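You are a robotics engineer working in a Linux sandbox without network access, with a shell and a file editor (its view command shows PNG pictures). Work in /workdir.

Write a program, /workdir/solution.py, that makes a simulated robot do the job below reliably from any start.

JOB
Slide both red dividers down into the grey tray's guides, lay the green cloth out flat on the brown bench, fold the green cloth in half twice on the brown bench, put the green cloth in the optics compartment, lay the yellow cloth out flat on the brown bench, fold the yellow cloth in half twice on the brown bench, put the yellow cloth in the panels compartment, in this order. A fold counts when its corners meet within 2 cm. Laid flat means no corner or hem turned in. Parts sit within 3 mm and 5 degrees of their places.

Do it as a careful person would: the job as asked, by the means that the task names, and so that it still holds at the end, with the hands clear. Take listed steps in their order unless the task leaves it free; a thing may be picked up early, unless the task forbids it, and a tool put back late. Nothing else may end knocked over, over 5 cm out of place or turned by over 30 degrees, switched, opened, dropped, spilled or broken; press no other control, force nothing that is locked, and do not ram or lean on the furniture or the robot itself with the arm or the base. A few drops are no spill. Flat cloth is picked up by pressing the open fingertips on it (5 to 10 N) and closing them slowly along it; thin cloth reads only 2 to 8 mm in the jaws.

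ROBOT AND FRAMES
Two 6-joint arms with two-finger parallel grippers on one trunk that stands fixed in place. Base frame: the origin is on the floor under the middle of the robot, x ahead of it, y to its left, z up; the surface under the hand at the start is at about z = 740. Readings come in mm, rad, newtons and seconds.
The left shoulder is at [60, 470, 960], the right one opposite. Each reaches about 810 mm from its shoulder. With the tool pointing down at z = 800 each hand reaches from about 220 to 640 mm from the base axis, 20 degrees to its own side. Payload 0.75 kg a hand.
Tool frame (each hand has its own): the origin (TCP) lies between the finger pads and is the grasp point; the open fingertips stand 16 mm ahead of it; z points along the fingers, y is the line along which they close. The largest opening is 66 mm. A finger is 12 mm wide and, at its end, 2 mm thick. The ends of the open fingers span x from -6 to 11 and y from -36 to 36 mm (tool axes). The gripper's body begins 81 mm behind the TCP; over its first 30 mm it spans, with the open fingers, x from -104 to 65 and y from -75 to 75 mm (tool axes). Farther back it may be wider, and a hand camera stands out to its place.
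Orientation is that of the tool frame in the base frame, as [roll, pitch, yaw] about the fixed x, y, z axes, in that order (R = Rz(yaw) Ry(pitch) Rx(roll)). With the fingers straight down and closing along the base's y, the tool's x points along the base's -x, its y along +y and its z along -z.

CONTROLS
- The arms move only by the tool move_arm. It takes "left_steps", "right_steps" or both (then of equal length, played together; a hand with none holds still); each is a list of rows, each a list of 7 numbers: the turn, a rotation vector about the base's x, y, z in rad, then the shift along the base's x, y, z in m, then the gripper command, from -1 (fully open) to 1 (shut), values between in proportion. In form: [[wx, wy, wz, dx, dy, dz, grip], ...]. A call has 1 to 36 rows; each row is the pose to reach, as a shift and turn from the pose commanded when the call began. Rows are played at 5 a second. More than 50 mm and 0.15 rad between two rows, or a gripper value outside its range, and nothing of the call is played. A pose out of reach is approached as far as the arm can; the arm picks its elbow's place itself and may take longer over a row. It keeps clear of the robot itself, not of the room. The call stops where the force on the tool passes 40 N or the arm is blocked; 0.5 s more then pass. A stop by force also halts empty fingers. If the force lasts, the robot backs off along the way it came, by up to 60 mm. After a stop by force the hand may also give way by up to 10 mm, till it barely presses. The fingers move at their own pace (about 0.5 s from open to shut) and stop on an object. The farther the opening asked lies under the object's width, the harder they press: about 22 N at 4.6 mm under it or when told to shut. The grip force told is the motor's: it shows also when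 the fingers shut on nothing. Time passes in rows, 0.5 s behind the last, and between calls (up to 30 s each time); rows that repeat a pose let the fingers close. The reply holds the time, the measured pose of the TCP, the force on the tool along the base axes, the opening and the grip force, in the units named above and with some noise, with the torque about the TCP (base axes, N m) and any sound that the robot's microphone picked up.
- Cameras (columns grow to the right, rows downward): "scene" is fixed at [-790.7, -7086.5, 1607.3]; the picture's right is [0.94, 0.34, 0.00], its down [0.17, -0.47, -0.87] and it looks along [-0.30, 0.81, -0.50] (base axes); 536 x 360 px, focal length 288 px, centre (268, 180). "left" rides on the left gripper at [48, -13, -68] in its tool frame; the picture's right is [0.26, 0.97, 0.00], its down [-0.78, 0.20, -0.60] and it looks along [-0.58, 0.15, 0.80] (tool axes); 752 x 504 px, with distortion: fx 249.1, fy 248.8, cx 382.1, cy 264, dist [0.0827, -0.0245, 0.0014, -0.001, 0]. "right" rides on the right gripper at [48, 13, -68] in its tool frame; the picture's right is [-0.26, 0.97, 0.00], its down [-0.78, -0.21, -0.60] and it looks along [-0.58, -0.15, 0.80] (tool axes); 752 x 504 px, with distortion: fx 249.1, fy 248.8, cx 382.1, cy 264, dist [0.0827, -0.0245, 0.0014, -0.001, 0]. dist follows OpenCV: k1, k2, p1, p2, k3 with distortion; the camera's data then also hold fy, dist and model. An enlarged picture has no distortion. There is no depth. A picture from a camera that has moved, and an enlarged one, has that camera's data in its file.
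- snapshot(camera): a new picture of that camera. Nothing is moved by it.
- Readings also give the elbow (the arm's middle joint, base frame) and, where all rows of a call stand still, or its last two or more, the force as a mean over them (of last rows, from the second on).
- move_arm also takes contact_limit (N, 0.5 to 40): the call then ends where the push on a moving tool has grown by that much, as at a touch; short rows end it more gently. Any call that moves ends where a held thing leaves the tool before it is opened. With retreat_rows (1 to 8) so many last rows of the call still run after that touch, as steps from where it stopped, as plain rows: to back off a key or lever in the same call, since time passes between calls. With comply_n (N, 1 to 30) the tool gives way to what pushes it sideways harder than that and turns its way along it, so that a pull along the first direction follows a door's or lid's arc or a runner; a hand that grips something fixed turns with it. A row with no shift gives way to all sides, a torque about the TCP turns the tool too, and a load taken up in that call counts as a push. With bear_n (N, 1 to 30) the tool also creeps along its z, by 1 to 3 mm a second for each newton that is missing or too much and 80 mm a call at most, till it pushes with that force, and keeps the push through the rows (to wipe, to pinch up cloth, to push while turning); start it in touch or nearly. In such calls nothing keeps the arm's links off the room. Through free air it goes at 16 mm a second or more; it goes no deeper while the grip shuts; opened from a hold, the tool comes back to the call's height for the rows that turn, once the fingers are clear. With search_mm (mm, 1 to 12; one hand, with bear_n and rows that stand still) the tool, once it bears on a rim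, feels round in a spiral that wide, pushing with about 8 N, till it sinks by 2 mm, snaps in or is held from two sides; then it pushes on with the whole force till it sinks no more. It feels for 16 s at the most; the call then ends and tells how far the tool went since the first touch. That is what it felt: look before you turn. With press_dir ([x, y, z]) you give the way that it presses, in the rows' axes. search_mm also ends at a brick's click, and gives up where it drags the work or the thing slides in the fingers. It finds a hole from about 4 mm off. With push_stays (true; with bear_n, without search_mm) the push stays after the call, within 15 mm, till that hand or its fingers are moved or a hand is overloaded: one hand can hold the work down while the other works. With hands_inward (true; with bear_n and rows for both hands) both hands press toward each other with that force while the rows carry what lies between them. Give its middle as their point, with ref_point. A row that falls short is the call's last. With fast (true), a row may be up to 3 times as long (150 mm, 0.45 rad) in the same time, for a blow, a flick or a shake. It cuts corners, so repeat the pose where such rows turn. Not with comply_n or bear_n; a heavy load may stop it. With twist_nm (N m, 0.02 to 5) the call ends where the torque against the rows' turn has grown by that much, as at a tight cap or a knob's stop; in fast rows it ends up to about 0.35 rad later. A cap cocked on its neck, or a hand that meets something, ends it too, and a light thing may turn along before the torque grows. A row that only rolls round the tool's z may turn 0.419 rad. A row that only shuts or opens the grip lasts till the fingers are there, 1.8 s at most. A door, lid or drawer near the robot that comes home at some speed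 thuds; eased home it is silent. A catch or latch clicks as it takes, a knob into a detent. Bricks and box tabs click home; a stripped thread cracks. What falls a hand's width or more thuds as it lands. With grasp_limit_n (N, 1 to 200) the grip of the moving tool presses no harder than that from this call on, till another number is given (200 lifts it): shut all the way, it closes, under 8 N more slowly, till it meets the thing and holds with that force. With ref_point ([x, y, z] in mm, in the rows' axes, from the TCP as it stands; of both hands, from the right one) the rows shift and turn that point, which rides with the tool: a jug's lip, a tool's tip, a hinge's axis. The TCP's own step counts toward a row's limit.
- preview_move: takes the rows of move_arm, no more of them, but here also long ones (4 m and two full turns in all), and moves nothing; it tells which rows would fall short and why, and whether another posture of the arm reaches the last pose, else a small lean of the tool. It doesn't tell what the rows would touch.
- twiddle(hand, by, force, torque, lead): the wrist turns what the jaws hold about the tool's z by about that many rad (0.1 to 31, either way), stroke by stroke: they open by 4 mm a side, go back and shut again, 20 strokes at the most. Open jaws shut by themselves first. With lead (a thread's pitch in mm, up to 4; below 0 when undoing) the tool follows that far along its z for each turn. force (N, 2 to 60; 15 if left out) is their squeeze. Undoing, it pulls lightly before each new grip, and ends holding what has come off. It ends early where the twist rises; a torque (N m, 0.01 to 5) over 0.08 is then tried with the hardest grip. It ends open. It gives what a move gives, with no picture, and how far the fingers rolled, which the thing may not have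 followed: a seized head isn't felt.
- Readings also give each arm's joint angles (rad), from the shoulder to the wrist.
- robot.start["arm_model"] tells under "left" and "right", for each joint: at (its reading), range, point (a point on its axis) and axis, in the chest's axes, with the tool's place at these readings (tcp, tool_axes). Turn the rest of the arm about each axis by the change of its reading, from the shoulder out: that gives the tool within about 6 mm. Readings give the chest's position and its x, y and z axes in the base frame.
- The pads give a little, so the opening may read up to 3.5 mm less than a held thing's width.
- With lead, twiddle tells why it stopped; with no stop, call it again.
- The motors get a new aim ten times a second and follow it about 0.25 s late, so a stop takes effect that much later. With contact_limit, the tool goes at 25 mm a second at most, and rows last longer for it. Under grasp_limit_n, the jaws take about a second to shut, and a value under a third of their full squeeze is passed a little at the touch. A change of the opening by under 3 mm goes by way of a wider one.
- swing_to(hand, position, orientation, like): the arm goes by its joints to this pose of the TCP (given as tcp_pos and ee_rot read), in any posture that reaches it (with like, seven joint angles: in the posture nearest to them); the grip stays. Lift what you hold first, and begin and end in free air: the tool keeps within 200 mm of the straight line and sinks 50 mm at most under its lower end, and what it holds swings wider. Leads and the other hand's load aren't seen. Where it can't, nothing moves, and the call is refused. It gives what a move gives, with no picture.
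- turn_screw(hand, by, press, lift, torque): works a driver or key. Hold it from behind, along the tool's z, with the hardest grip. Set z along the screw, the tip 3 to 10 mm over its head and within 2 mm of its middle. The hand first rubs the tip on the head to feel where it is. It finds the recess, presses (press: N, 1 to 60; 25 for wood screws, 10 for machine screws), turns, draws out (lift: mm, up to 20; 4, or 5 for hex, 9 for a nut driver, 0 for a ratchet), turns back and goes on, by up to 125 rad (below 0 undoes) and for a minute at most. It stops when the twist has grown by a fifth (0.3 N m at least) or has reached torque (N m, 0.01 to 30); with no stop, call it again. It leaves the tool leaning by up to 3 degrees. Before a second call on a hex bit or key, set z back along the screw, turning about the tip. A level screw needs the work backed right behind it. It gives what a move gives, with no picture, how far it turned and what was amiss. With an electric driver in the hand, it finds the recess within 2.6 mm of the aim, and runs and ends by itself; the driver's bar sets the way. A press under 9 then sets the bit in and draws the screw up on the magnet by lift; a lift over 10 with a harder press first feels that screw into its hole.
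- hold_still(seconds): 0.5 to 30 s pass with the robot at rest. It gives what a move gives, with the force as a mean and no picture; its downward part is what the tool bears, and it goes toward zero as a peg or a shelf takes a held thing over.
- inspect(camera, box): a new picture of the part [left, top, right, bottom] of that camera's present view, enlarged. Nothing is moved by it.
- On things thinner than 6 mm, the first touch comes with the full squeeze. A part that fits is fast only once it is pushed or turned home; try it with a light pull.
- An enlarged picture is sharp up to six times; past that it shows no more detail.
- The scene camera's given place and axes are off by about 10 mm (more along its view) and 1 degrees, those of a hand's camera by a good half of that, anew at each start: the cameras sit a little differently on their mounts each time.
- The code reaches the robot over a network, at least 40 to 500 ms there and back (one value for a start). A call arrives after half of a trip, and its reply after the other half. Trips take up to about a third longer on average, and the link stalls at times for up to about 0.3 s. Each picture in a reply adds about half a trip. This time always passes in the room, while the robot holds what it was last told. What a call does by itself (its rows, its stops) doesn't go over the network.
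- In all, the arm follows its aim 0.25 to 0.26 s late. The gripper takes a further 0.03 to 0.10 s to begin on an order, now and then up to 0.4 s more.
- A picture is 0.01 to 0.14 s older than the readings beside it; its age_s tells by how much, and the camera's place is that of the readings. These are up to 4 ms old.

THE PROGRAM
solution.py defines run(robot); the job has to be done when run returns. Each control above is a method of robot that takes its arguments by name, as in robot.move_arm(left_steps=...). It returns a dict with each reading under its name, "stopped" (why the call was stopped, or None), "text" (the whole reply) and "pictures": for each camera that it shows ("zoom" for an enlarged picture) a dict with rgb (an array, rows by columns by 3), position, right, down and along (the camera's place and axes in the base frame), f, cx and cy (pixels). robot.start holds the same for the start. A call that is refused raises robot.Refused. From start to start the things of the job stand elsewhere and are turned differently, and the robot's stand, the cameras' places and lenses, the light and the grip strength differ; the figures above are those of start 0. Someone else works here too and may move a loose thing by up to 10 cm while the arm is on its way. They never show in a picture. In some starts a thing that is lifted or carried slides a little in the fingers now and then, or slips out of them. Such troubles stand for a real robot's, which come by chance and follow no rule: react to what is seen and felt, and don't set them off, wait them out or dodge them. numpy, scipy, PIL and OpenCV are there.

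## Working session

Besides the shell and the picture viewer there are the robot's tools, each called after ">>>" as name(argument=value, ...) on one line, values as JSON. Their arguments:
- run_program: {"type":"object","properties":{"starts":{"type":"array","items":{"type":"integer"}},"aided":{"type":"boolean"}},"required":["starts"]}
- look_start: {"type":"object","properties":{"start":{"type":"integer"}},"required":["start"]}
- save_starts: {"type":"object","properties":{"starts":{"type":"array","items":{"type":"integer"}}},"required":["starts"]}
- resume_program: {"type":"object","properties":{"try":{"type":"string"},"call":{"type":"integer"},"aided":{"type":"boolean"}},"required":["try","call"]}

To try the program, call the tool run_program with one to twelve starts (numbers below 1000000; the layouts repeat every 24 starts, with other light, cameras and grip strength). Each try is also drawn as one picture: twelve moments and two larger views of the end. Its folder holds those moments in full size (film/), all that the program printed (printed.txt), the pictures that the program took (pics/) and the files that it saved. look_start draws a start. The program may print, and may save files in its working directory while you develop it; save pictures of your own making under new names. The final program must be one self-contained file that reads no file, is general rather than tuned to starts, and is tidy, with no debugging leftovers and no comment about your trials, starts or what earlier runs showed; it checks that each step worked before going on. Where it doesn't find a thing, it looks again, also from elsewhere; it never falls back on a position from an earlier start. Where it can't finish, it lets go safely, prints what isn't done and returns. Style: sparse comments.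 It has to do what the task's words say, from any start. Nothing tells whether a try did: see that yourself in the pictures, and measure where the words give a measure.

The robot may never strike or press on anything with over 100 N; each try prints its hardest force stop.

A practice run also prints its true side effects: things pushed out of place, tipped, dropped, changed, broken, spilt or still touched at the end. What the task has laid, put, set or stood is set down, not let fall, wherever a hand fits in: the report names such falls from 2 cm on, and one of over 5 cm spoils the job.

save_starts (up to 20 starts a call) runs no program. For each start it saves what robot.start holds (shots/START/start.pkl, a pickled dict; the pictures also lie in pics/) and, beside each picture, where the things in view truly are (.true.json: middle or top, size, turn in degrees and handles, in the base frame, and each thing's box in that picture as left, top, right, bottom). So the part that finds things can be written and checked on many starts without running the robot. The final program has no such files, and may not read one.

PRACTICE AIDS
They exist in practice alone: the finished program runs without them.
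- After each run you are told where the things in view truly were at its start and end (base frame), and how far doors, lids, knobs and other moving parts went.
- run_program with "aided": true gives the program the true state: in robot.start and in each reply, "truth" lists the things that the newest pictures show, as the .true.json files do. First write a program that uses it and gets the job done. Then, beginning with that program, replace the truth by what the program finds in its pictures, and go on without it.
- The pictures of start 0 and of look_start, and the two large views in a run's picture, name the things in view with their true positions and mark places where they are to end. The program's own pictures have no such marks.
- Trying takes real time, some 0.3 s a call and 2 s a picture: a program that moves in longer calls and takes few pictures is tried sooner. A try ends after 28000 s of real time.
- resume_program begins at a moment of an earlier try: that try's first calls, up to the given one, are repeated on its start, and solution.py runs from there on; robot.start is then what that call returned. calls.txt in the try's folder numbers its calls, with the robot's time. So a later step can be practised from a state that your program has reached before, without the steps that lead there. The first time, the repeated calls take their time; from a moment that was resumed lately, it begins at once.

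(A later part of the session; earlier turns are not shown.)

View /tmp/a.png

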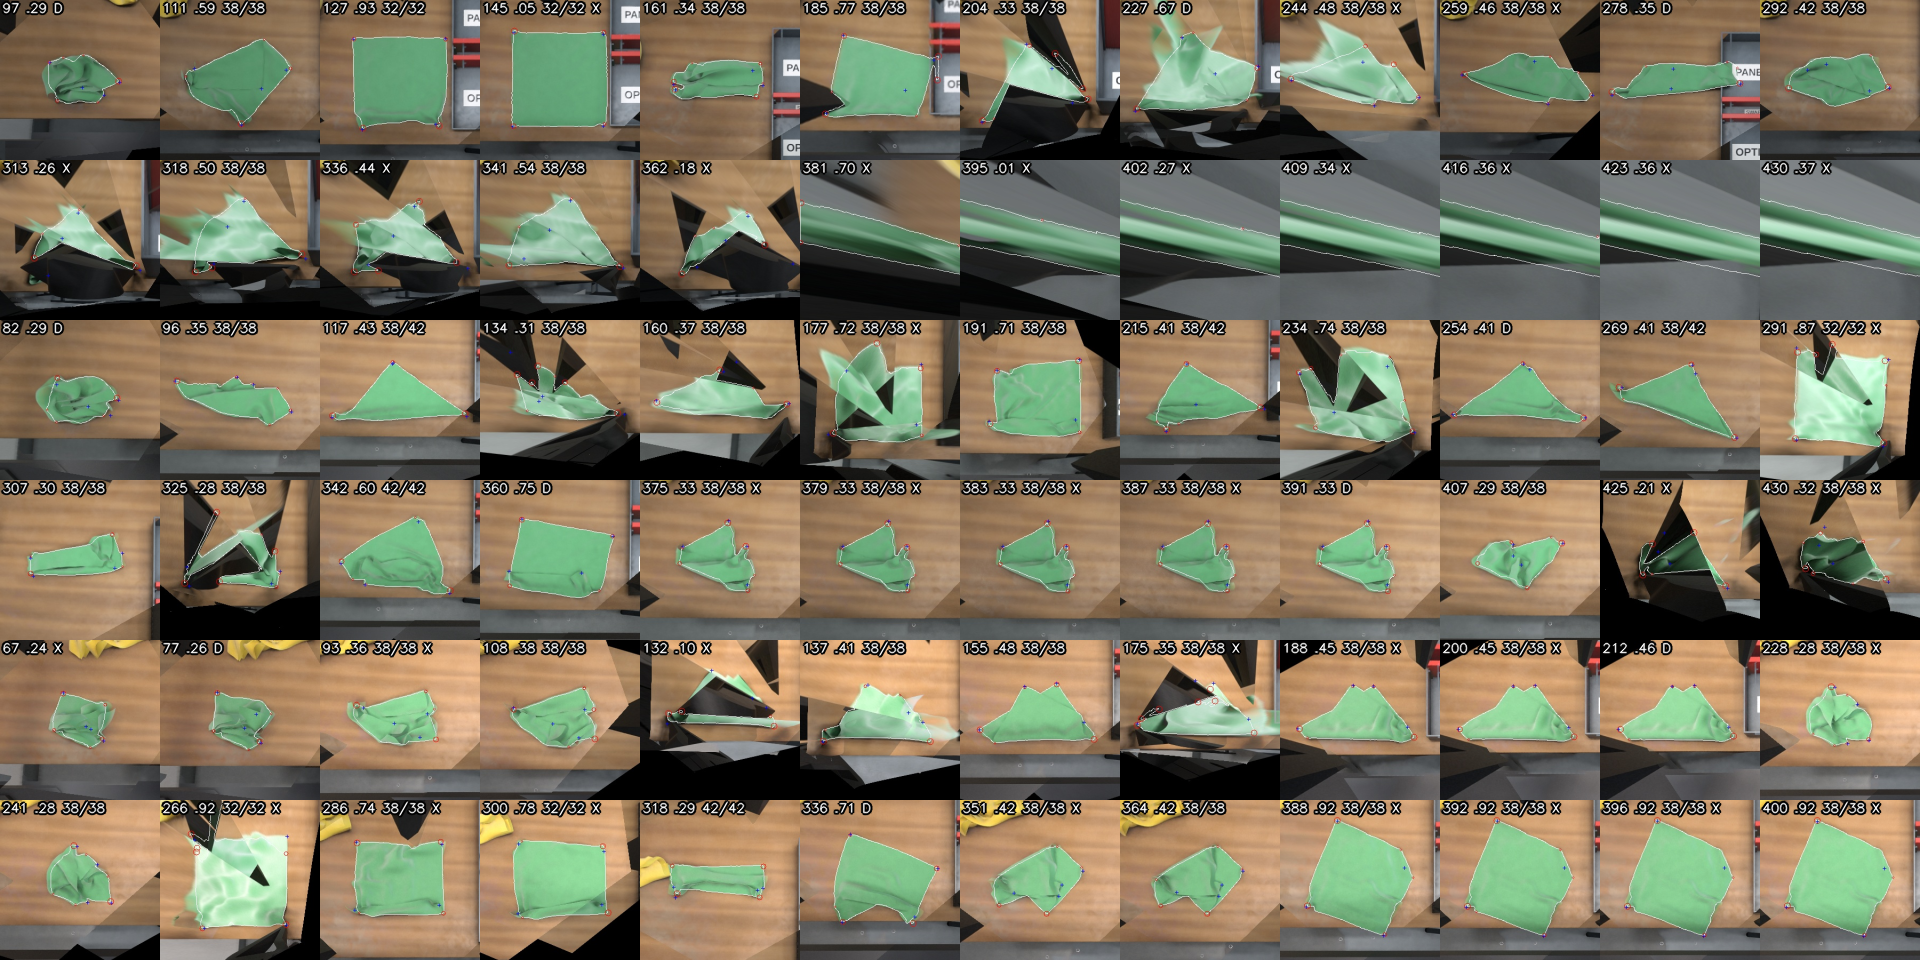

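```bash
cd /workdir; ls; ls src dev; wc -l src/*.py; cat src/p0_base.py src/p1_arm.py
```

```text
dev
pics
runs
shots
solution.py
src
start0
dev:
__pycache__
build.py
cl.sh
dbg.py
ex0.py
lib0.py
mont.py
old_p8.py
old_p9.py
poses.pkl
queue.txt
rec.py
res.sh
results.txt
sheets.py
show.sh
sol.py
sum.sh
t1.py
t10.py
t11.py
t12.py
t13.py
t14.py
t2.py
t3.py
t4.py
t5.py
t6.py
t7.py
t8.py
t9.py
vis0.py
x1.py
x10.py
x2.py
x3.py
x4.py
x5.py
x6.py
x7.py
x8.py
x9.py

src:
p0_base.py
p1_arm.py
p2_view.py
p3_survey.py
p4_cell.py
p5_dividers.py
p6_insert.py
p7_sheet.py
p8_hands.py
p9_cloth.py
  140 src/p0_base.py
  284 src/p1_arm.py
  237 src/p2_view.py
  137 src/p3_survey.py
  125 src/p4_cell.py
  125 src/p5_dividers.py
  283 src/p6_insert.py
  102 src/p7_sheet.py
  166 src/p8_hands.py
  263 src/p9_cloth.py
 1862 total
"""Sets two dividers into a tray, then spreads, folds and stows two cloths.

Lengths are in mm and angles in rad. The arms' readings are corrected by a model that is
fitted, at each start, to the edges of the bench, the tray and the fingers in the pictures.
"""
from contextlib import suppress
from itertools import permutations

import cv2
import numpy as np
from scipy.ndimage import gaussian_filter1d, map_coordinates
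from scipy.spatial.transform import Rotation

BENCH_Z = 740.0
TRAY_HALF = np.array([201.0, 94.0, 17.0])
TRAY_FLOOR = BENCH_Z + 4
SLOT_OFFSET = 20.7
COMPARTMENT_OFFSET = 112.0
DIVIDER_HALF = np.array([89.5, 6.0, 22.0])
MAX_OPENING = 66.0
UP = np.array([0.0, 0.0, 1.0])
TOOL_DOWN = np.diag([-1.0, 1.0, -1.0])


class Failure(Exception):
    """A step that could not be completed."""


def vec(*values):
    return np.array(values, float)


def norm(v):
    return np.linalg.norm(v, axis=-1)


def unit(v):
    return v / np.maximum(norm(v), 1e-12)[..., None]


def wrap(angle, period=2 * np.pi):
    return (angle + period / 2) % period - period / 2


def heading(v):
    return np.arctan2(v[..., 1], v[..., 0])


def direction(angle):
    return np.stack([np.cos(angle), np.sin(angle)], -1)


def across(v):
    return np.stack([-v[..., 1], v[..., 0]], -1)


def raised(xy, height=0.0):
    """The point at this height above the bench."""
    xy = np.asarray(xy, float)[..., :2]
    return np.concatenate([xy, np.full(xy.shape[:-1] + (1,), BENCH_Z + height)], -1)


def rot(w):
    return Rotation.from_rotvec(w).as_matrix()


def rot_z(angle):
    return rot(UP * angle)


def rotvec(R):
    return Rotation.from_matrix(R).as_rotvec()


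def apply(R, v):
    return (R @ v[..., None])[..., 0]


def orthonormal(R):
    u, _, v = np.linalg.svd(R)
    return u @ v


def tool_rotation(yaw, lean=(0.0, 0.0)):
    """Fingers down and the camera facing yaw, then the fingertips swung by the vector lean."""
    return rot(vec(lean[1], -lean[0], 0)) @ rot_z(yaw) @ TOOL_DOWN


def yaw_and_lean(R):
    lean = unit(R[:2, 2]) * np.arccos(np.clip(-R[2, 2], -1, 1))
    return heading(-(rot(vec(-lean[1], lean[0], 0)) @ R)[:, 0]), lean


CORNER_SIGNS = np.array([[x, y, z] for x in (-1, 1) for y in (-1, 1) for z in (-1, 1)], float)


class Box:
    def __init__(self, centre, R, half):
        self.centre, self.R, self.half = np.array(centre, float), R, np.array(half, float)

    def corners(self):
        return self.centre + (CORNER_SIGNS * self.half) @ self.R.T

    def local(self, points):
        return (points - self.centre) @ self.R

    def moved(self, shift, turn=(0.0, 0.0, 0.0)):
        return Box(self.centre + shift, rot(np.array(turn, float)) @ self.R, self.half)

    def clearance(self, xy):
        """Distance in the plan from the box's footprint, negative inside."""
        axes = unit(self.R[:2, 0])
        axes = np.stack([axes, across(axes)], 1)
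        half = np.abs((self.corners() - self.centre)[:, :2] @ axes).max(0)
        d = np.abs((np.asarray(xy)[..., :2] - self.centre[:2]) @ axes) - half
        return norm(np.maximum(d, 0)) + np.minimum(d.max(-1), 0)

    def outline(self, eye):
        """Corner index pairs of the silhouette, ordered so that their planes face outward."""
        seen, corners, pairs = self.local(eye), self.corners(), []
        for i, signs in enumerate(CORNER_SIGNS):
            for axis in range(3):
                faces = np.delete(signs * seen > self.half, axis)
                if signs[axis] < 0 and faces[0] != faces[1]:
                    j = i + (4 >> axis)
                    inward = np.cross(corners[i] - eye, corners[j] - eye) @ (self.centre - eye) > 0
                    pairs.append((j, i) if inward else (i, j))
        return np.array(pairs, int).reshape(-1, 2)


def robust_fit(residuals, x, spread, scale, prior=0.0, weight=1.0, steps=3):
    """Gauss-Newton with a Cauchy loss of width scale and a Gaussian prior of this spread."""
    x, spread = np.array(x, float), np.array(spread, float)
    for _ in range(steps):
        r = residuals(x)
        J = np.stack([(residuals(x + d) - r) / 1e-4 for d in np.diag(spread * 1e-4)], 1)
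        w = weight / (scale ** 2 + r ** 2)
        H = J.T @ (J * w[:, None]) + np.eye(len(x))
        x -= spread * np.linalg.solve(H, J.T @ (w * r) + (x - prior) / spread)
    return x
JOINTS = [0, 1, 3, 4, 5, 6]
TIP = vec(3, 0, 16)
# Joint offsets, sag of four joints, shift and tilt of the shoulder, shift and turn of the camera.
ERROR_SPREAD = np.r_[0.03, 0.03, 0.03, 0.07, 0.05, 0.09, [0.006] * 4, 15, 10, 10, 0.015, 0.015,
                     1.0, 1.0, 1.5, [0.007] * 3]

# How far a joint trails its command by friction, sinks under the arm's weight, and gives to 1 N mm.
DEAD_BAND = vec(4.3, 10, 7, 1, 2, 4) / 1000
SAG = vec(0, 7, 5.5, 0, 3, 0) / 1000
GIVE = 4e-6

# Spheres round a hand, from its fingertips: centre and radius.
HAND_SPHERES = np.array([[0, 0, -15, 25], [0, 25, -60, 33], [0, -25, -60, 33], [0, 50, -108, 30], [0, -50, -108, 30],
                         [-75, 0, -112, 35], [42, 0, -92, 28], [0, 0, -115, 50], [0, 0, -170, 45], [0, 0, -216, 45]], float)


class Arm:
    """One arm's kinematics. Poses are those of the point between the fingertips' ends."""

    def __init__(self, name, start):
        model, chest = start["arm_model"][name], np.array(start["chest position"])
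        self.name = name
        self.side = 1 if name == "left" else -1
        self.at = np.array(model["at"])[JOINTS]
        self.limits = np.array(model["range"])[JOINTS]
        self.axes = unit(np.array(model["axis"])[JOINTS])
        self.points = np.array(model["point"])[JOINTS] + chest
        self.tcp = np.array(model["tcp"]) + chest
        self.shoulder = self.points[1]
        upper = self.points[2] - self.shoulder
        self.links = norm(np.diff([self.shoulder, self.points[2], self.points[4], self.tcp], axis=0))
        self.crank = np.arctan2(norm(upper[:2]), upper[2]) - self.at[1]
        self.errors = np.zeros(len(ERROR_SPREAD))
        self.read(start)
        self.lead, self.aimed = np.zeros(6), self.fine_q
        camera = start["pictures"][name]
        self.told_mount = (self.read_R.T @ (camera["position"] - self.read_p), self.read_R.T @ camera_axes(camera))
        self.mount = self.told_mount
        self.opening, self.push = MAX_OPENING, 0.0

    def read(self, reply):
        self.q = np.array(reply[self.name + "_joint angles"])[JOINTS]
        self.read_p = np.array(reply[self.name + "_tcp_pos"], float)
        self.read_R = Rotation.from_euler("xyz", reply[self.name + "_ee_rot"]).as_matrix()
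        self.fine_q = self.joints(self.read_p, self.read_R)[0]
        self.width = reply[self.name + "_width"]
        self.force = np.array(reply[self.name + "_wrist_force"], float)

    def follow(self, picture):
        """Brings the pose up to date from the camera's place in a new picture."""
        self.read_R = camera_axes(picture) @ self.told_mount[1].T
        self.read_p = picture["position"] - self.read_R @ self.told_mount[0]
        self.fine_q = self.joints(self.read_p, self.read_R)[0]

    def posture(self, q):
        """Joint axes, points on them, and the weight's torque about each."""
        R, t, axes, points = np.eye(3), np.zeros(3), [], []
        for axis, point, turn in zip(self.axes, self.points, rot(self.axes * (q - self.at)[:, None])):
            axes.append(R @ axis)
            points.append(R @ point + t)
            t, R = t + R @ (point - turn @ point), R @ turn
        axes, points = np.array(axes), np.array(points)
        masses = (points[[1, 2, 4]] + [points[2], points[4], R @ self.tcp + t]) / 2
        levers = np.array([(masses[first:] - points[j]).sum(0) for j, first in enumerate([0, 0, 1, 1, 2, 2])])
        return axes, points, (np.cross(levers, -UP) * axes).sum(1) / [300, 300, 300, 100, 100, 100]

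    def true_camera(self, posture, p, R, errors):
        """The camera's true pose from its told one; takes stacks of poses as well."""
        axes, points, torque = posture
        offsets = errors[:6] + torque * np.r_[0, errors[6:10], 0]
        p, R = p + R @ errors[15:18], R @ rot(errors[18:21])
        for j in range(5, -1, -1):
            turn = rot(axes[..., j, :] * offsets[..., j, None])
            p, R = points[..., j, :] + apply(turn, p - points[..., j, :]), turn @ R
        tilt = rot(np.r_[errors[13:15], 0])
        return self.shoulder + apply(tilt, p - self.shoulder) + errors[10:13], tilt @ R

    def true_pose(self, q, p, R):
        p, R = self.true_camera(self.posture(q), p + R @ self.told_mount[0], R @ self.told_mount[1], self.errors)
        R = R @ self.mount[1].T
        return p + R @ (TIP - self.mount[0]), R

    @property
    def pose(self):
        return self.true_pose(self.q, self.read_p, self.read_R)

    @property
    def tip(self):
        return self.pose[0]

    def joints(self, tcp, R):
        """Joint angles for a pose as read, and the reach left over."""
        upper, fore, hand = self.links
        w = tcp - hand * R[:, 2] - self.shoulder
        spare = upper + fore - norm(w)
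        d = np.clip(norm(w), 50, upper + fore - 1e-3)
        line, swing = np.arctan2(norm(w[:2]), w[2]), heading(w)
        lift = line - np.arccos((upper ** 2 + d ** 2 - fore ** 2) / (2 * upper * d)) - self.crank
        slope = line + np.arccos((fore ** 2 + d ** 2 - upper ** 2) / (2 * fore * d))
        along = np.r_[np.sin(slope) * direction(swing), np.cos(slope)]
        level = np.r_[across(direction(swing)), 0]
        hinge = unit(np.cross(along, R[:, 2]))
        roll = np.arctan2(np.cross(level, hinge) @ along, level @ hinge)
        spin = np.arctan2(np.cross(hinge, R[:, 1]) @ R[:, 2], hinge @ R[:, 1])
        pitch = np.arccos(np.clip(along @ R[:, 2], -1, 1))
        return vec(swing, lift, slope - lift, roll, pitch, spin) * [-self.side, 1, 1, -self.side, 1, -self.side], spare

    def reading_for(self, tip, R, rounds=2):
        """The pose to read when the fingertips truly are at this one."""
        read_p, read_R = tip - R @ TIP, R
        for _ in range(rounds):
            true_p, true_R = self.true_pose(self.joints(read_p, read_R)[0], read_p, read_R)
            turn = R @ true_R.T
            read_p, read_R = tip + turn @ (read_p - true_p), turn @ read_R
        return read_p, read_R

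    def commands(self, rows):
        """The present command, then those under which the soft joints follow these poses and push down."""
        self.lead = np.clip(self.lead + self.aimed - self.fine_q, -DEAD_BAND, DEAD_BAND)
        self.aimed, aims = self.fine_q, []
        for p, R, _, push in [(self.read_p, self.read_R, self.opening, self.push)] + rows:
            q = self.joints(p, R)[0]
            self.lead = np.clip(self.lead + 6 * (q - self.aimed), -DEAD_BAND, DEAD_BAND)
            self.aimed = q
            axes, points, torque = self.posture(q)
            levers = np.cross(axes, p + R @ TIP - points)[:, 2]
            turns = axes * (self.lead - SAG * torque - GIVE * push * levers)[:, None]
            aims.append((p + np.cross(turns, p - points).sum(0), rot(turns.sum(0)) @ R))
        return aims

    def arrived(self, origin, stopped):
        """A joint that has moved far trails by its dead band, wherever it came to rest."""
        slid = np.clip(np.abs(self.fine_q - origin) / (5 * DEAD_BAND), 0, 1)
        self.aimed = self.aimed + slid * (self.fine_q - self.aimed)
        if stopped:
            self.lead, self.aimed, self.push = np.zeros(6), self.fine_q, 0.0

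    def ease(self, tip, R, exact=False):
        """How well a pose can be taken: below 0 it can't, from 1 on with room to spare."""
        q, spare = self.joints(*(self.reading_for(tip, R, 1) if exact else (tip - R @ TIP, R)))
        room = np.minimum(q - self.limits[:, 0], self.limits[:, 1] - q).min()
        return min((spare - (6 if exact else 14)) / 20, (room - 0.15) / 0.3, (q[4] - 0.25) / 0.3,
                   (1.5 - abs(q[3])) / 0.5)

    def within_reach(self, p, R):
        q, spare = self.joints(p, R)
        return spare > -2 and (q > self.limits[:, 0]).all() and (q < self.limits[:, 1]).all()

    def bearing(self, point):
        return heading(point[:2] - self.shoulder[:2])

    def reaching(self, tip, yaw, max_lean=0.65, wanted=0.6, lean=(0.0, 0.0), outward=None):
        """The orientation nearest to the one asked in which the point is reached, or None."""
        outward = direction(self.bearing(tip)) if outward is None else outward
        best, found = 0.0, None
        for extra in sorted(np.arange(-0.3, max_lean + 0.01, 0.05), key=abs):
            total = np.array(lean) + extra * outward
            if norm(total) <= max_lean + 0.01:
                R = tool_rotation(yaw, total)
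                ease = self.ease(tip, R)
                if ease >= wanted:
                    return R
                if ease > best:
                    best, found = ease, R
        return found

    def between(self, start, end, share):
        """Poses on the way, turning so that the wrist doesn't pass its limit."""
        states = []
        for p, R in (start, end):
            yaw, lean = yaw_and_lean(R)
            bearing = self.bearing(p - R[:, 2] * self.links[2])
            states.append(np.r_[p, bearing + wrap(yaw - bearing), lean])
        return [(s[:3], tool_rotation(s[3], s[4:])) for s in states[0] + np.outer(share, states[1] - states[0])]


def camera_axes(picture):
    return orthonormal(np.stack([picture["right"], picture["down"], picture["along"]], 1))


def grip_value(opening):
    return float(np.clip(1 - 2 * opening / MAX_OPENING, -1, 1))


def hands_gap(pose, other):
    a, b = (p + HAND_SPHERES[:, :3] @ R.T for p, R in (pose[:2], other[:2]))
    return (norm(a[:, None] - b) - HAND_SPHERES[:, 3, None] - HAND_SPHERES[:, 3]).min()


class Motion:
    """Moves the hands, in true coordinates."""

    def __init__(self, robot):
        self.robot = robot
        self.left, self.right = self.arms = [Arm(name, robot.start) for name in ("left", "right")]
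        self.stopped = None

    def other(self, arm):
        return self.left if arm is self.right else self.right

    def note(self, reply):
        self.stopped = reply["stopped"]
        for arm in self.arms:
            arm.read(reply)
        trace_reply(self, reply)  #dbg

    def play(self, tracks, **options):
        """Plays, for each arm, rows of (position, orientation, opening, push) in its readings' terms.

        Cloth that shifts in the fingers can end a call as if it had left them; the rows then go on.
        """
        for _ in range(5):
            if self.send(tracks, **options) or "left the tool" not in self.stopped:
                break
            done = np.argmin(np.sum([[norm(row[0] - arm.read_p) + abs(row[2] - arm.width) for row in track]
                                     for arm, track in tracks.items()], 0))
            tracks = {arm: track[done:] for arm, track in tracks.items()}
        return not self.stopped

    def send(self, tracks, **options):
        origins = {arm: arm.fine_q for arm in tracks}
        aims = {arm: arm.commands(track) for arm, track in tracks.items()}
        for first in range(0, max(map(len, tracks.values())), 36):
            steps = {}
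            for arm, track in tracks.items():
                (p0, R0), *poses = aims[arm][first:first + 37]
                openings = [row[2] for row in track[first:first + 36]]
                steps[arm.name + "_steps"] = [[*map(float, np.r_[rotvec(R @ R0.T), (p - p0) / 1000]), grip_value(w)]
                                              for (p, R), w in zip(poses, openings)]
                arm.opening, arm.push = track[first:first + 36][-1][2:]
            trace_call(steps, options)  #dbg
            self.note(self.robot.move_arm(**steps, **options))
            if self.stopped:
                break
        for arm in tracks:
            arm.arrived(origins[arm], self.stopped)
        return not self.stopped

    def move(self, paths, step=35.0, turn=0.125, rest=0, push=0.0, **options):
        """Takes each arm along its waypoints (tip, R) or (tip, R, opening), all in time; rests with a push."""
        legs = max(map(len, paths.values()))
        last = {arm: (*arm.pose, arm.opening) for arm in paths}
        tracks = {arm: [] for arm in paths}
        least_gap = min(8, hands_gap(self.left.pose, self.right.pose) - 2)
        for leg in range(legs):
            goals = {arm: (*path[min(leg, len(path) - 1)], last[arm][2])[:3] for arm, path in paths.items()}
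            count = 1
            while True:
                rows, need, ways = {}, 0.0, {arm: [arm.pose] * count for arm in self.arms}
                share = np.arange(1, count + 1) / count
                for arm, goal in goals.items():
                    ways[arm] = arm.between(last[arm][:2], goal[:2], share)
                    poses = [arm.reading_for(*pose) for pose in ways[arm]]
                    rows[arm] = [(*pose, last[arm][2] + s * (goal[2] - last[arm][2]), 0.0) for pose, s in zip(poses, share)]
                    chain = (tracks[arm][-1:] or [(arm.read_p, arm.read_R)]) + poses
                    for a, b in zip(chain, chain[1:]):
                        need = max(need, norm(b[0] - a[0]) / step, norm(rotvec(b[1] @ a[1].T)) / turn)
                if need <= 1.03:
                    break
                if count > 150:
                    raise Failure(f"no smooth way for the {' and '.join(arm.name for arm in paths)} arm")
                count = max(count + 1, min(int(count * need), 4 * count + 8))
            if min(map(hands_gap, *ways.values())) < least_gap:
                raise Failure("the hands would meet")
            for arm in paths:
                if not all(arm.within_reach(*row[:2]) for row in rows[arm][min(2, count - 1):]):
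                    raise Failure(f"the way is out of the {arm.name} arm's reach")
                tracks[arm] += rows[arm]
            last = goals
        return self.play({arm: track + [(*track[-1][:3], push)] * rest for arm, track in tracks.items()}, **options)

    def settle(self, goals, within=1.5, tries=3):
        """Corrects what the soft joints leave of the way to these poses; height counts less."""
        for _ in range(tries):
            off = {arm: [goal] for arm, goal in goals.items() if norm((goal[0] - arm.tip) * [1, 1, 0.5]) > within}
            if not off or not self.move(off, rest=1):
                break

    def set_opening(self, openings, rows=1, **options):
        return self.play({arm: [(arm.read_p, arm.read_R, w, arm.push) for w in np.linspace(arm.opening, goal, rows + 1)[1:]]
                          for arm, goal in openings.items()}, **options)

    def wait(self, seconds):
        self.note(self.robot.hold_still(seconds=seconds))
```

```bash
cd /workdir; cat src/p7_sheet.py src/p8_hands.py
```

```text
CLOTH_SIDE = 258.0


class Tip:
    """A point that stands out of a silhouette."""

    def __init__(self, index, xy, outward, angle):
        self.index, self.xy, self.outward, self.angle = index, xy, outward, angle
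        # Where a fold crosses a hem the outline is blunt; a corner is square or sharper.
        self.cornerness = np.clip((2.2 - angle) / 0.55, 0.05, 1)


class Sheet:
    """A cloth's silhouette on the bench, with its outline anticlockwise at every mm."""

    def __init__(self, views, colour, centre, reach=380.0, cell=1.5, height=2.0):
        self.views, self.colour, self.plan = views, colour, Plan(centre, reach, cell)
        cloth, bare = np.zeros((2,) + self.plan.xy.shape[:2], bool)
        for view in views:
            masks, laid = view.masks(), self.plan.lookup(view, height)
            cloth |= laid(masks[colour])
            bare |= laid(masks["wood"] & ~masks[colour])
        parts = blobs(opened(cloth & ~bare, 1), 300 / cell ** 2)
        if not parts:
            raise Failure(f"the {colour} cloth isn't in sight")
        self.mask = parts[0]
        self.outline = evenly_spaced(self.plan.world(max(contours(self.mask, cv2.RETR_EXTERNAL), key=len)[::-1]))
        self.sure = sample(grown(bare, 5 / cell), self.plan.cells(self.outline))
        self.points = self.plan.xy[self.mask]
        self.centre, self.cover = self.points.mean(0), len(self.points) * (cell / CLOTH_SIDE) ** 2

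    def tips(self):
        """The outline's convex points, the sharpest first."""
        loop, tips = self.outline, []
        chords = [(np.roll(loop, span, 0) - loop, np.roll(loop, -span, 0) - loop) for span in (14, 28)]
        angles = np.mean([(heading(back) - heading(on)) % (2 * np.pi) for back, on in chords], 0)
        for i in np.argsort(angles):
            if angles[i] > 2.5 and len(tips) > 1:
                break
            if all(abs(wrap(i - tip.index, len(loop))) > 35 for tip in tips):
                tips.append(Tip(i, loop[i], -unit(unit(chords[1][0][i]) + unit(chords[1][1][i])), angles[i]))
        return tips

    def waviness(self, a, b):
        """How far the outline strays from the straight line, from one tip on to another."""
        part = np.roll(self.outline, -a.index, 0)[:(b.index - a.index) % len(self.outline)]
        return np.abs((part - a.xy) @ across(unit(b.xy - a.xy))).max()

    def shift_seen(self, view, xy, radius=40.0):
        """How far a close view shows the outline round this point shifted, and how well it fits then."""
        masks = view.masks()
        pixels = np.vstack([np.zeros((0, 2))] + contours(masks[self.colour]))
        keep = sample(grown(masks["wood"] & ~masks[self.colour], 4) & ~view.fingers(5), pixels) & view.shows(pixels, 3)
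        points = view.on_plane(pixels[keep], 1.5)[:, :2]
        points = points[norm(points - xy) < radius]
        if len(points) < 20:
            return np.zeros(2), np.inf
        normals, shift = across(unit(np.roll(self.outline, 3, 0) - np.roll(self.outline, -3, 0))), np.zeros(2)
        for scale in (8, 4, 2, 1.5):
            nearest = norm((points - shift)[:, None] - self.outline).argmin(1)
            shift = robust_fit(lambda x: ((points - x - self.outline[nearest]) * normals[nearest]).sum(1), shift, [4, 4],
                               scale, weight=20 / len(points), steps=2)
        return shift, np.median(norm(points - shift - self.outline[nearest]))


def evenly_spaced(loop):
    loop = gaussian_filter1d(loop, 1.0, axis=0, mode="wrap")
    loop = np.vstack([loop, loop[:1]])
    way = np.r_[0, np.cumsum(norm(np.diff(loop, axis=0)))]
    at = np.arange(0, way[-1])
    return np.stack([np.interp(at, way, loop[:, 0]), np.interp(at, way, loop[:, 1])], 1)


def quadrangle(outline):
    """The corners of the four lines that follow an outline best: far left, near left, near right, far right."""
    centre, yaw, half = rectangle(outline)
    if abs(yaw) > np.pi / 4:
        yaw, half = wrap(yaw, np.pi / 2), half[::-1]
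    lines = []
    for k in range(4):
        normal = direction(yaw + k * np.pi / 2)
        along, out = (outline - centre) @ across(normal), (outline - centre) @ normal
        keep = (np.abs(along) < 0.85 * half[1 - k % 2]) & (out > 0.6 * half[k % 2])
        x = vec(half[k % 2], 0)
        for scale in (10, 4, 2):
            x = robust_fit(lambda y: out[keep] - y[0] - y[1] * along[keep], x, [50, 0.3], scale, prior=x)
        lines.append(np.r_[normal - x[1] * across(normal), x[0]])
    return np.array([centre + np.linalg.solve([a[:2], b[:2]], [a[2], b[2]]) for a, b in zip(lines, lines[1:] + lines[:1])])


def side_lengths(corners):
    return norm(np.roll(corners, -1, 0) - corners)


def hang_length(view, colour, top):
    """How far a cloth hangs below the point that holds it."""
    parts = blobs(view.masks()[colour], 60)
    if not parts:
        raise Failure(f"the {colour} cloth isn't in sight")
    rays, facing = view.rays(np.vstack(contours(parts[0]))) @ view.R.T, unit((top - view.p) * [1, 1, 0])
    points = view.p + rays * ((top - view.p) @ facing / np.maximum(rays @ facing, 1e-3))[:, None]
    return top[2] - points[:, 2].min()
PINCH_PUSH = 7.0
SCOOP_GAP = 8.0
SCOOP_TILT = 0.06


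class Grip:
    """A way to take cloth: the open fingers stand either side of xy, along the line jaw.

    In a scoop the finger that jaw points to stands on the bare bench and pushes the edge, with
    all its layers, against the other one. Fingers that both stand on cloth take its top layer.
    """

    def __init__(self, xy, jaw, opening, strictness=1.0, scoops=False):
        self.xy, self.jaw, self.opening, self.strictness, self.scoops = xy, jaw, opening, strictness, scoops


def scoop(edge, outward, depth):
    return Grip(edge - outward * (depth - SCOOP_GAP) / 2, outward, depth + SCOOP_GAP, 3.5, True)


def tip_grip(tip):
    return Grip(tip.xy - 15 * tip.outward, across(tip.outward), 38)


def top_grip(tip):
    return Grip(tip.xy - 38 * tip.outward, across(tip.outward), 42, 0.5)


class Hands:
    """The ways of taking, carrying and laying down cloth."""

    def __init__(self, cell):
        self.cell = cell

    def grip_poses(self, arm, grip):
        """Costs and poses with the jaws level, as near to the grip's line as the reach allows."""
        tip, facing, options = raised(grip.xy), heading(across(grip.jaw)), []
        for yaw in facing + np.arange(24) * np.pi / 12:
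            for lean in (0, 0.15, -0.15, 0.3, -0.3, 0.45, -0.45, 0.6, -0.6):
                cost = grip.strictness * abs(wrap(yaw - facing, np.pi)) + 1.5 * abs(lean) \
                    + 0.15 * abs(wrap(yaw - arm.bearing(tip)))
                R = tool_rotation(yaw, lean * direction(yaw))
                if cost < 3 and min(arm.ease(tip, R), arm.ease(tip + 30 * UP, R)) > 0.25 \
                        and self.clear_of_tray(tip, R, grip.opening):
                    options.append((cost, tip, R))
        return sorted(options, key=lambda option: option[0])

    def clear_of_tray(self, tip, R, opening):
        fingers = tip + np.array([[x, side * (opening / 2 + y), z] for side in (1, -1)
                                  for x, y, z in ((5, 2, 0), (-5, 2, 0), (-20, 17, -38), (13, 17, -38))]) @ R.T
        gaps = self.cell.scene.tray.clearance(fingers)
        return gaps.min() > 4 or gaps.max() < -8

    def plan(self, grips):
        """The cost of the best poses for these grips that keep the hands apart, and the poses; or None."""
        left, right = (self.grip_poses(arm, grips[arm])[:40] if arm in grips
                       else [(0, *self.cell.rest_pose(arm))] for arm in self.cell.arms)
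        for a, b in sorted(((a, b) for a in left for b in right), key=lambda pair: pair[0][0] + pair[1][0]):
            if hands_gap(a[1:], b[1:]) > 25:
                poses = {self.cell.left: a[1:], self.cell.right: b[1:]}
                return a[0] + b[0], {arm: poses[arm] for arm in grips}
        return None

    def take(self, grips, sheet=None, floor=0.0):
        """Presses the open fingertips down, closes them and lifts a little.

        Given the sheet, a close look first makes sure that it still lies as it did.
        """
        cell, plan = self.cell, self.plan(grips)
        if not plan:
            raise Failure("the cloth is out of reach")
        poses, slides = {}, {}
        for arm, (tip, R) in plan[1].items():
            outward = grips[arm].scoops * np.sign(R[:2, 1] @ grips[arm].jaw) * R[:, 1]
            poses[arm] = tip + floor * UP, rot(SCOOP_TILT * np.cross(UP, outward)) @ R
            slides[arm] = -outward * grips[arm].opening / 2

        def above(height):
            return {arm: (tip + height * UP, R, grips[arm].opening) for arm, (tip, R) in poses.items()}

        cell.go({arm: cell.rest_pose(arm) for arm in cell.arms} | above(30), height=90, rest=1)
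        for arm, (tip, R) in poses.items() if sheet else ():
            shift, misfit = sheet.shift_seen(cell.snap(arm), tip[:2])
            trace("shift", shift, misfit)  #dbg
            if misfit > 4 or norm(shift) > 12:
                raise Failure("the cloth has moved")
            poses[arm] = tip + np.r_[shift, 0], R
        cell.move({arm: [pose] for arm, pose in above(12).items()}, step=14, rest=1)
        cell.settle(above(12), within=1.3, tries=2)
        cell.move({arm: [(tip + (2 + 5 * norm(R[:2, 2])) * UP, R)] for arm, (tip, R) in poses.items()},
                  step=5, rest=2, push=PINCH_PUSH)
        rows = max(int(grip.opening / (2.7 if grip.scoops else 5)) for grip in grips.values())
        shares = np.minimum(np.arange(1, rows + 3) / rows, 1)
        cell.play({arm: [(arm.read_p + share * slides[arm], arm.read_R, (1 - share) * grip.opening, PINCH_PUSH)
                         for share in shares] for arm, grip in grips.items()})
        trace("closed", [((arm.tip - poses[arm][0] - slides[arm]).round(1).tolist(), arm.width) for arm in poses])  #dbg
        cell.move({arm: [(tip + 1.2 * slides[arm] + 20 * UP, R)] for arm, (tip, R) in poses.items()}, step=7, rest=1)
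        trace("took", [(arm.name[0], arm.width, int(np.degrees(yaw_and_lean(R)[0])), round(norm(yaw_and_lean(R)[1]), 2)) for arm, (tip, R) in poses.items()])  #dbg
        self.check_hold(grips)

    @staticmethod
    def holds(arm):
        return arm.opening == 0 and arm.width > 0.5

    def check_hold(self, arms):
        for arm in arms:
            if not self.holds(arm):
                raise Failure(f"the {arm.name} hand doesn't hold the cloth")

    @staticmethod
    def held_pose(arm, tip, yaw, lean=(0.0, 0.0), wanted=0.6):
        R = arm.reaching(tip, yaw, max_lean=0.95, lean=lean, wanted=wanted)
        if R is None:
            raise Failure(f"the cloth is out of the {arm.name} hand's reach")
        return tip, R

    def release(self, arms, outward, sweep=20.0):
        """Opens toward the held edge, then wipes it over while rising."""
        paths, outward = {}, np.r_[outward, 0]
        for arm in arms:
            tip, R = arm.pose
            opened_at = tip + 9 * outward + 2 * UP
            paths[arm] = [(opened_at, R, 20)] + [self.held_pose(arm, opened_at + sweep * outward + rise * UP,
                                                                *yaw_and_lean(R), wanted=0.3) for rise in (12, 60)]
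        self.cell.move({arm: path[:1] for arm, path in paths.items()}, step=3.5, rest=1)
        self.cell.move({arm: path[1:] for arm, path in paths.items()}, step=11)

    def pair_poses(self, middle, span, yaws, turn=0.0, lean=(0.0, 0.0)):
        """Both hands this far apart, the left one at left when turn is 0, their fingers leaning inward."""
        way = across(direction(turn))
        return {arm: self.held_pose(arm, middle + np.r_[way, 0] * arm.side * span / 2, yaws[arm],
                                    np.array(lean) - way * arm.side * np.interp(span, [140, 230], [0.5, 0.2]))
                for arm in self.cell.arms}

    def move_pair(self, steps, **options):
        self.cell.move({arm: [poses[arm] for poses in steps] for arm in self.cell.arms}, **options)

    def lift_pair(self, middle):
        """Carries what both hands hold to hang across the robot's front; gives the hands' yaws there."""
        left, right = arms = self.cell.arms
        start, span = (left.tip + right.tip) / 2, norm(left.tip - right.tip)
        turn = wrap(heading(left.tip - right.tip) - np.pi / 2)
        now = {arm: arm.bearing(arm.tip) + wrap(yaw_and_lean(arm.pose[1])[0] - arm.bearing(arm.tip)) for arm in arms}
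        rise = {arm: self.held_pose(arm, raised(arm.tip, 70), *yaw_and_lean(arm.pose[1])) for arm in arms}
        for kept in (1, 0.6, 0.3, 0):
            yaws = {arm: arm.side * np.clip(arm.side * kept * (now[arm] - turn), -2.4, 0.9) for arm in arms}
            with suppress(Failure):
                steps = [self.pair_poses(start + (middle - start) * vec(share, share, high), span,
                                         {arm: now[arm] + share * (yaws[arm] - now[arm]) for arm in arms}, turn * (1 - share))
                         for share, high in ((0.15, 0.6), (0.45, 0.9), (0.75, 1), (1, 1))]
                self.move_pair([rise] + steps, step=26)
                trace("lifted", kept, np.degrees([turn, *yaws.values()]).round(), span, left.width, right.width)  #dbg
                return yaws
        raise Failure("the hands can't lift the cloth together")

    def stretch(self):
        """Draws the hands apart step by step till the cloth holds them back."""
        left, right = arms = self.cell.arms
        way, span = unit(left.tip - right.tip), norm(left.tip - right.tip)
        for _ in range(14):
            self.cell.move({arm: [(arm.tip + arm.side * 9 * way, arm.pose[1])] for arm in arms}, step=5)
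            before, span = span, norm(left.tip - right.tip)
            if span - before < 9 or span > 1.45 * CLOTH_SIDE or not all(map(self.holds, arms)):
                break
        self.cell.move({arm: [(arm.tip - arm.side * (18 - span + before) / 2 * way, arm.pose[1])] for arm in arms})
        trace("stretch", span, norm(left.tip - right.tip), left.width, right.width)  #dbg
```

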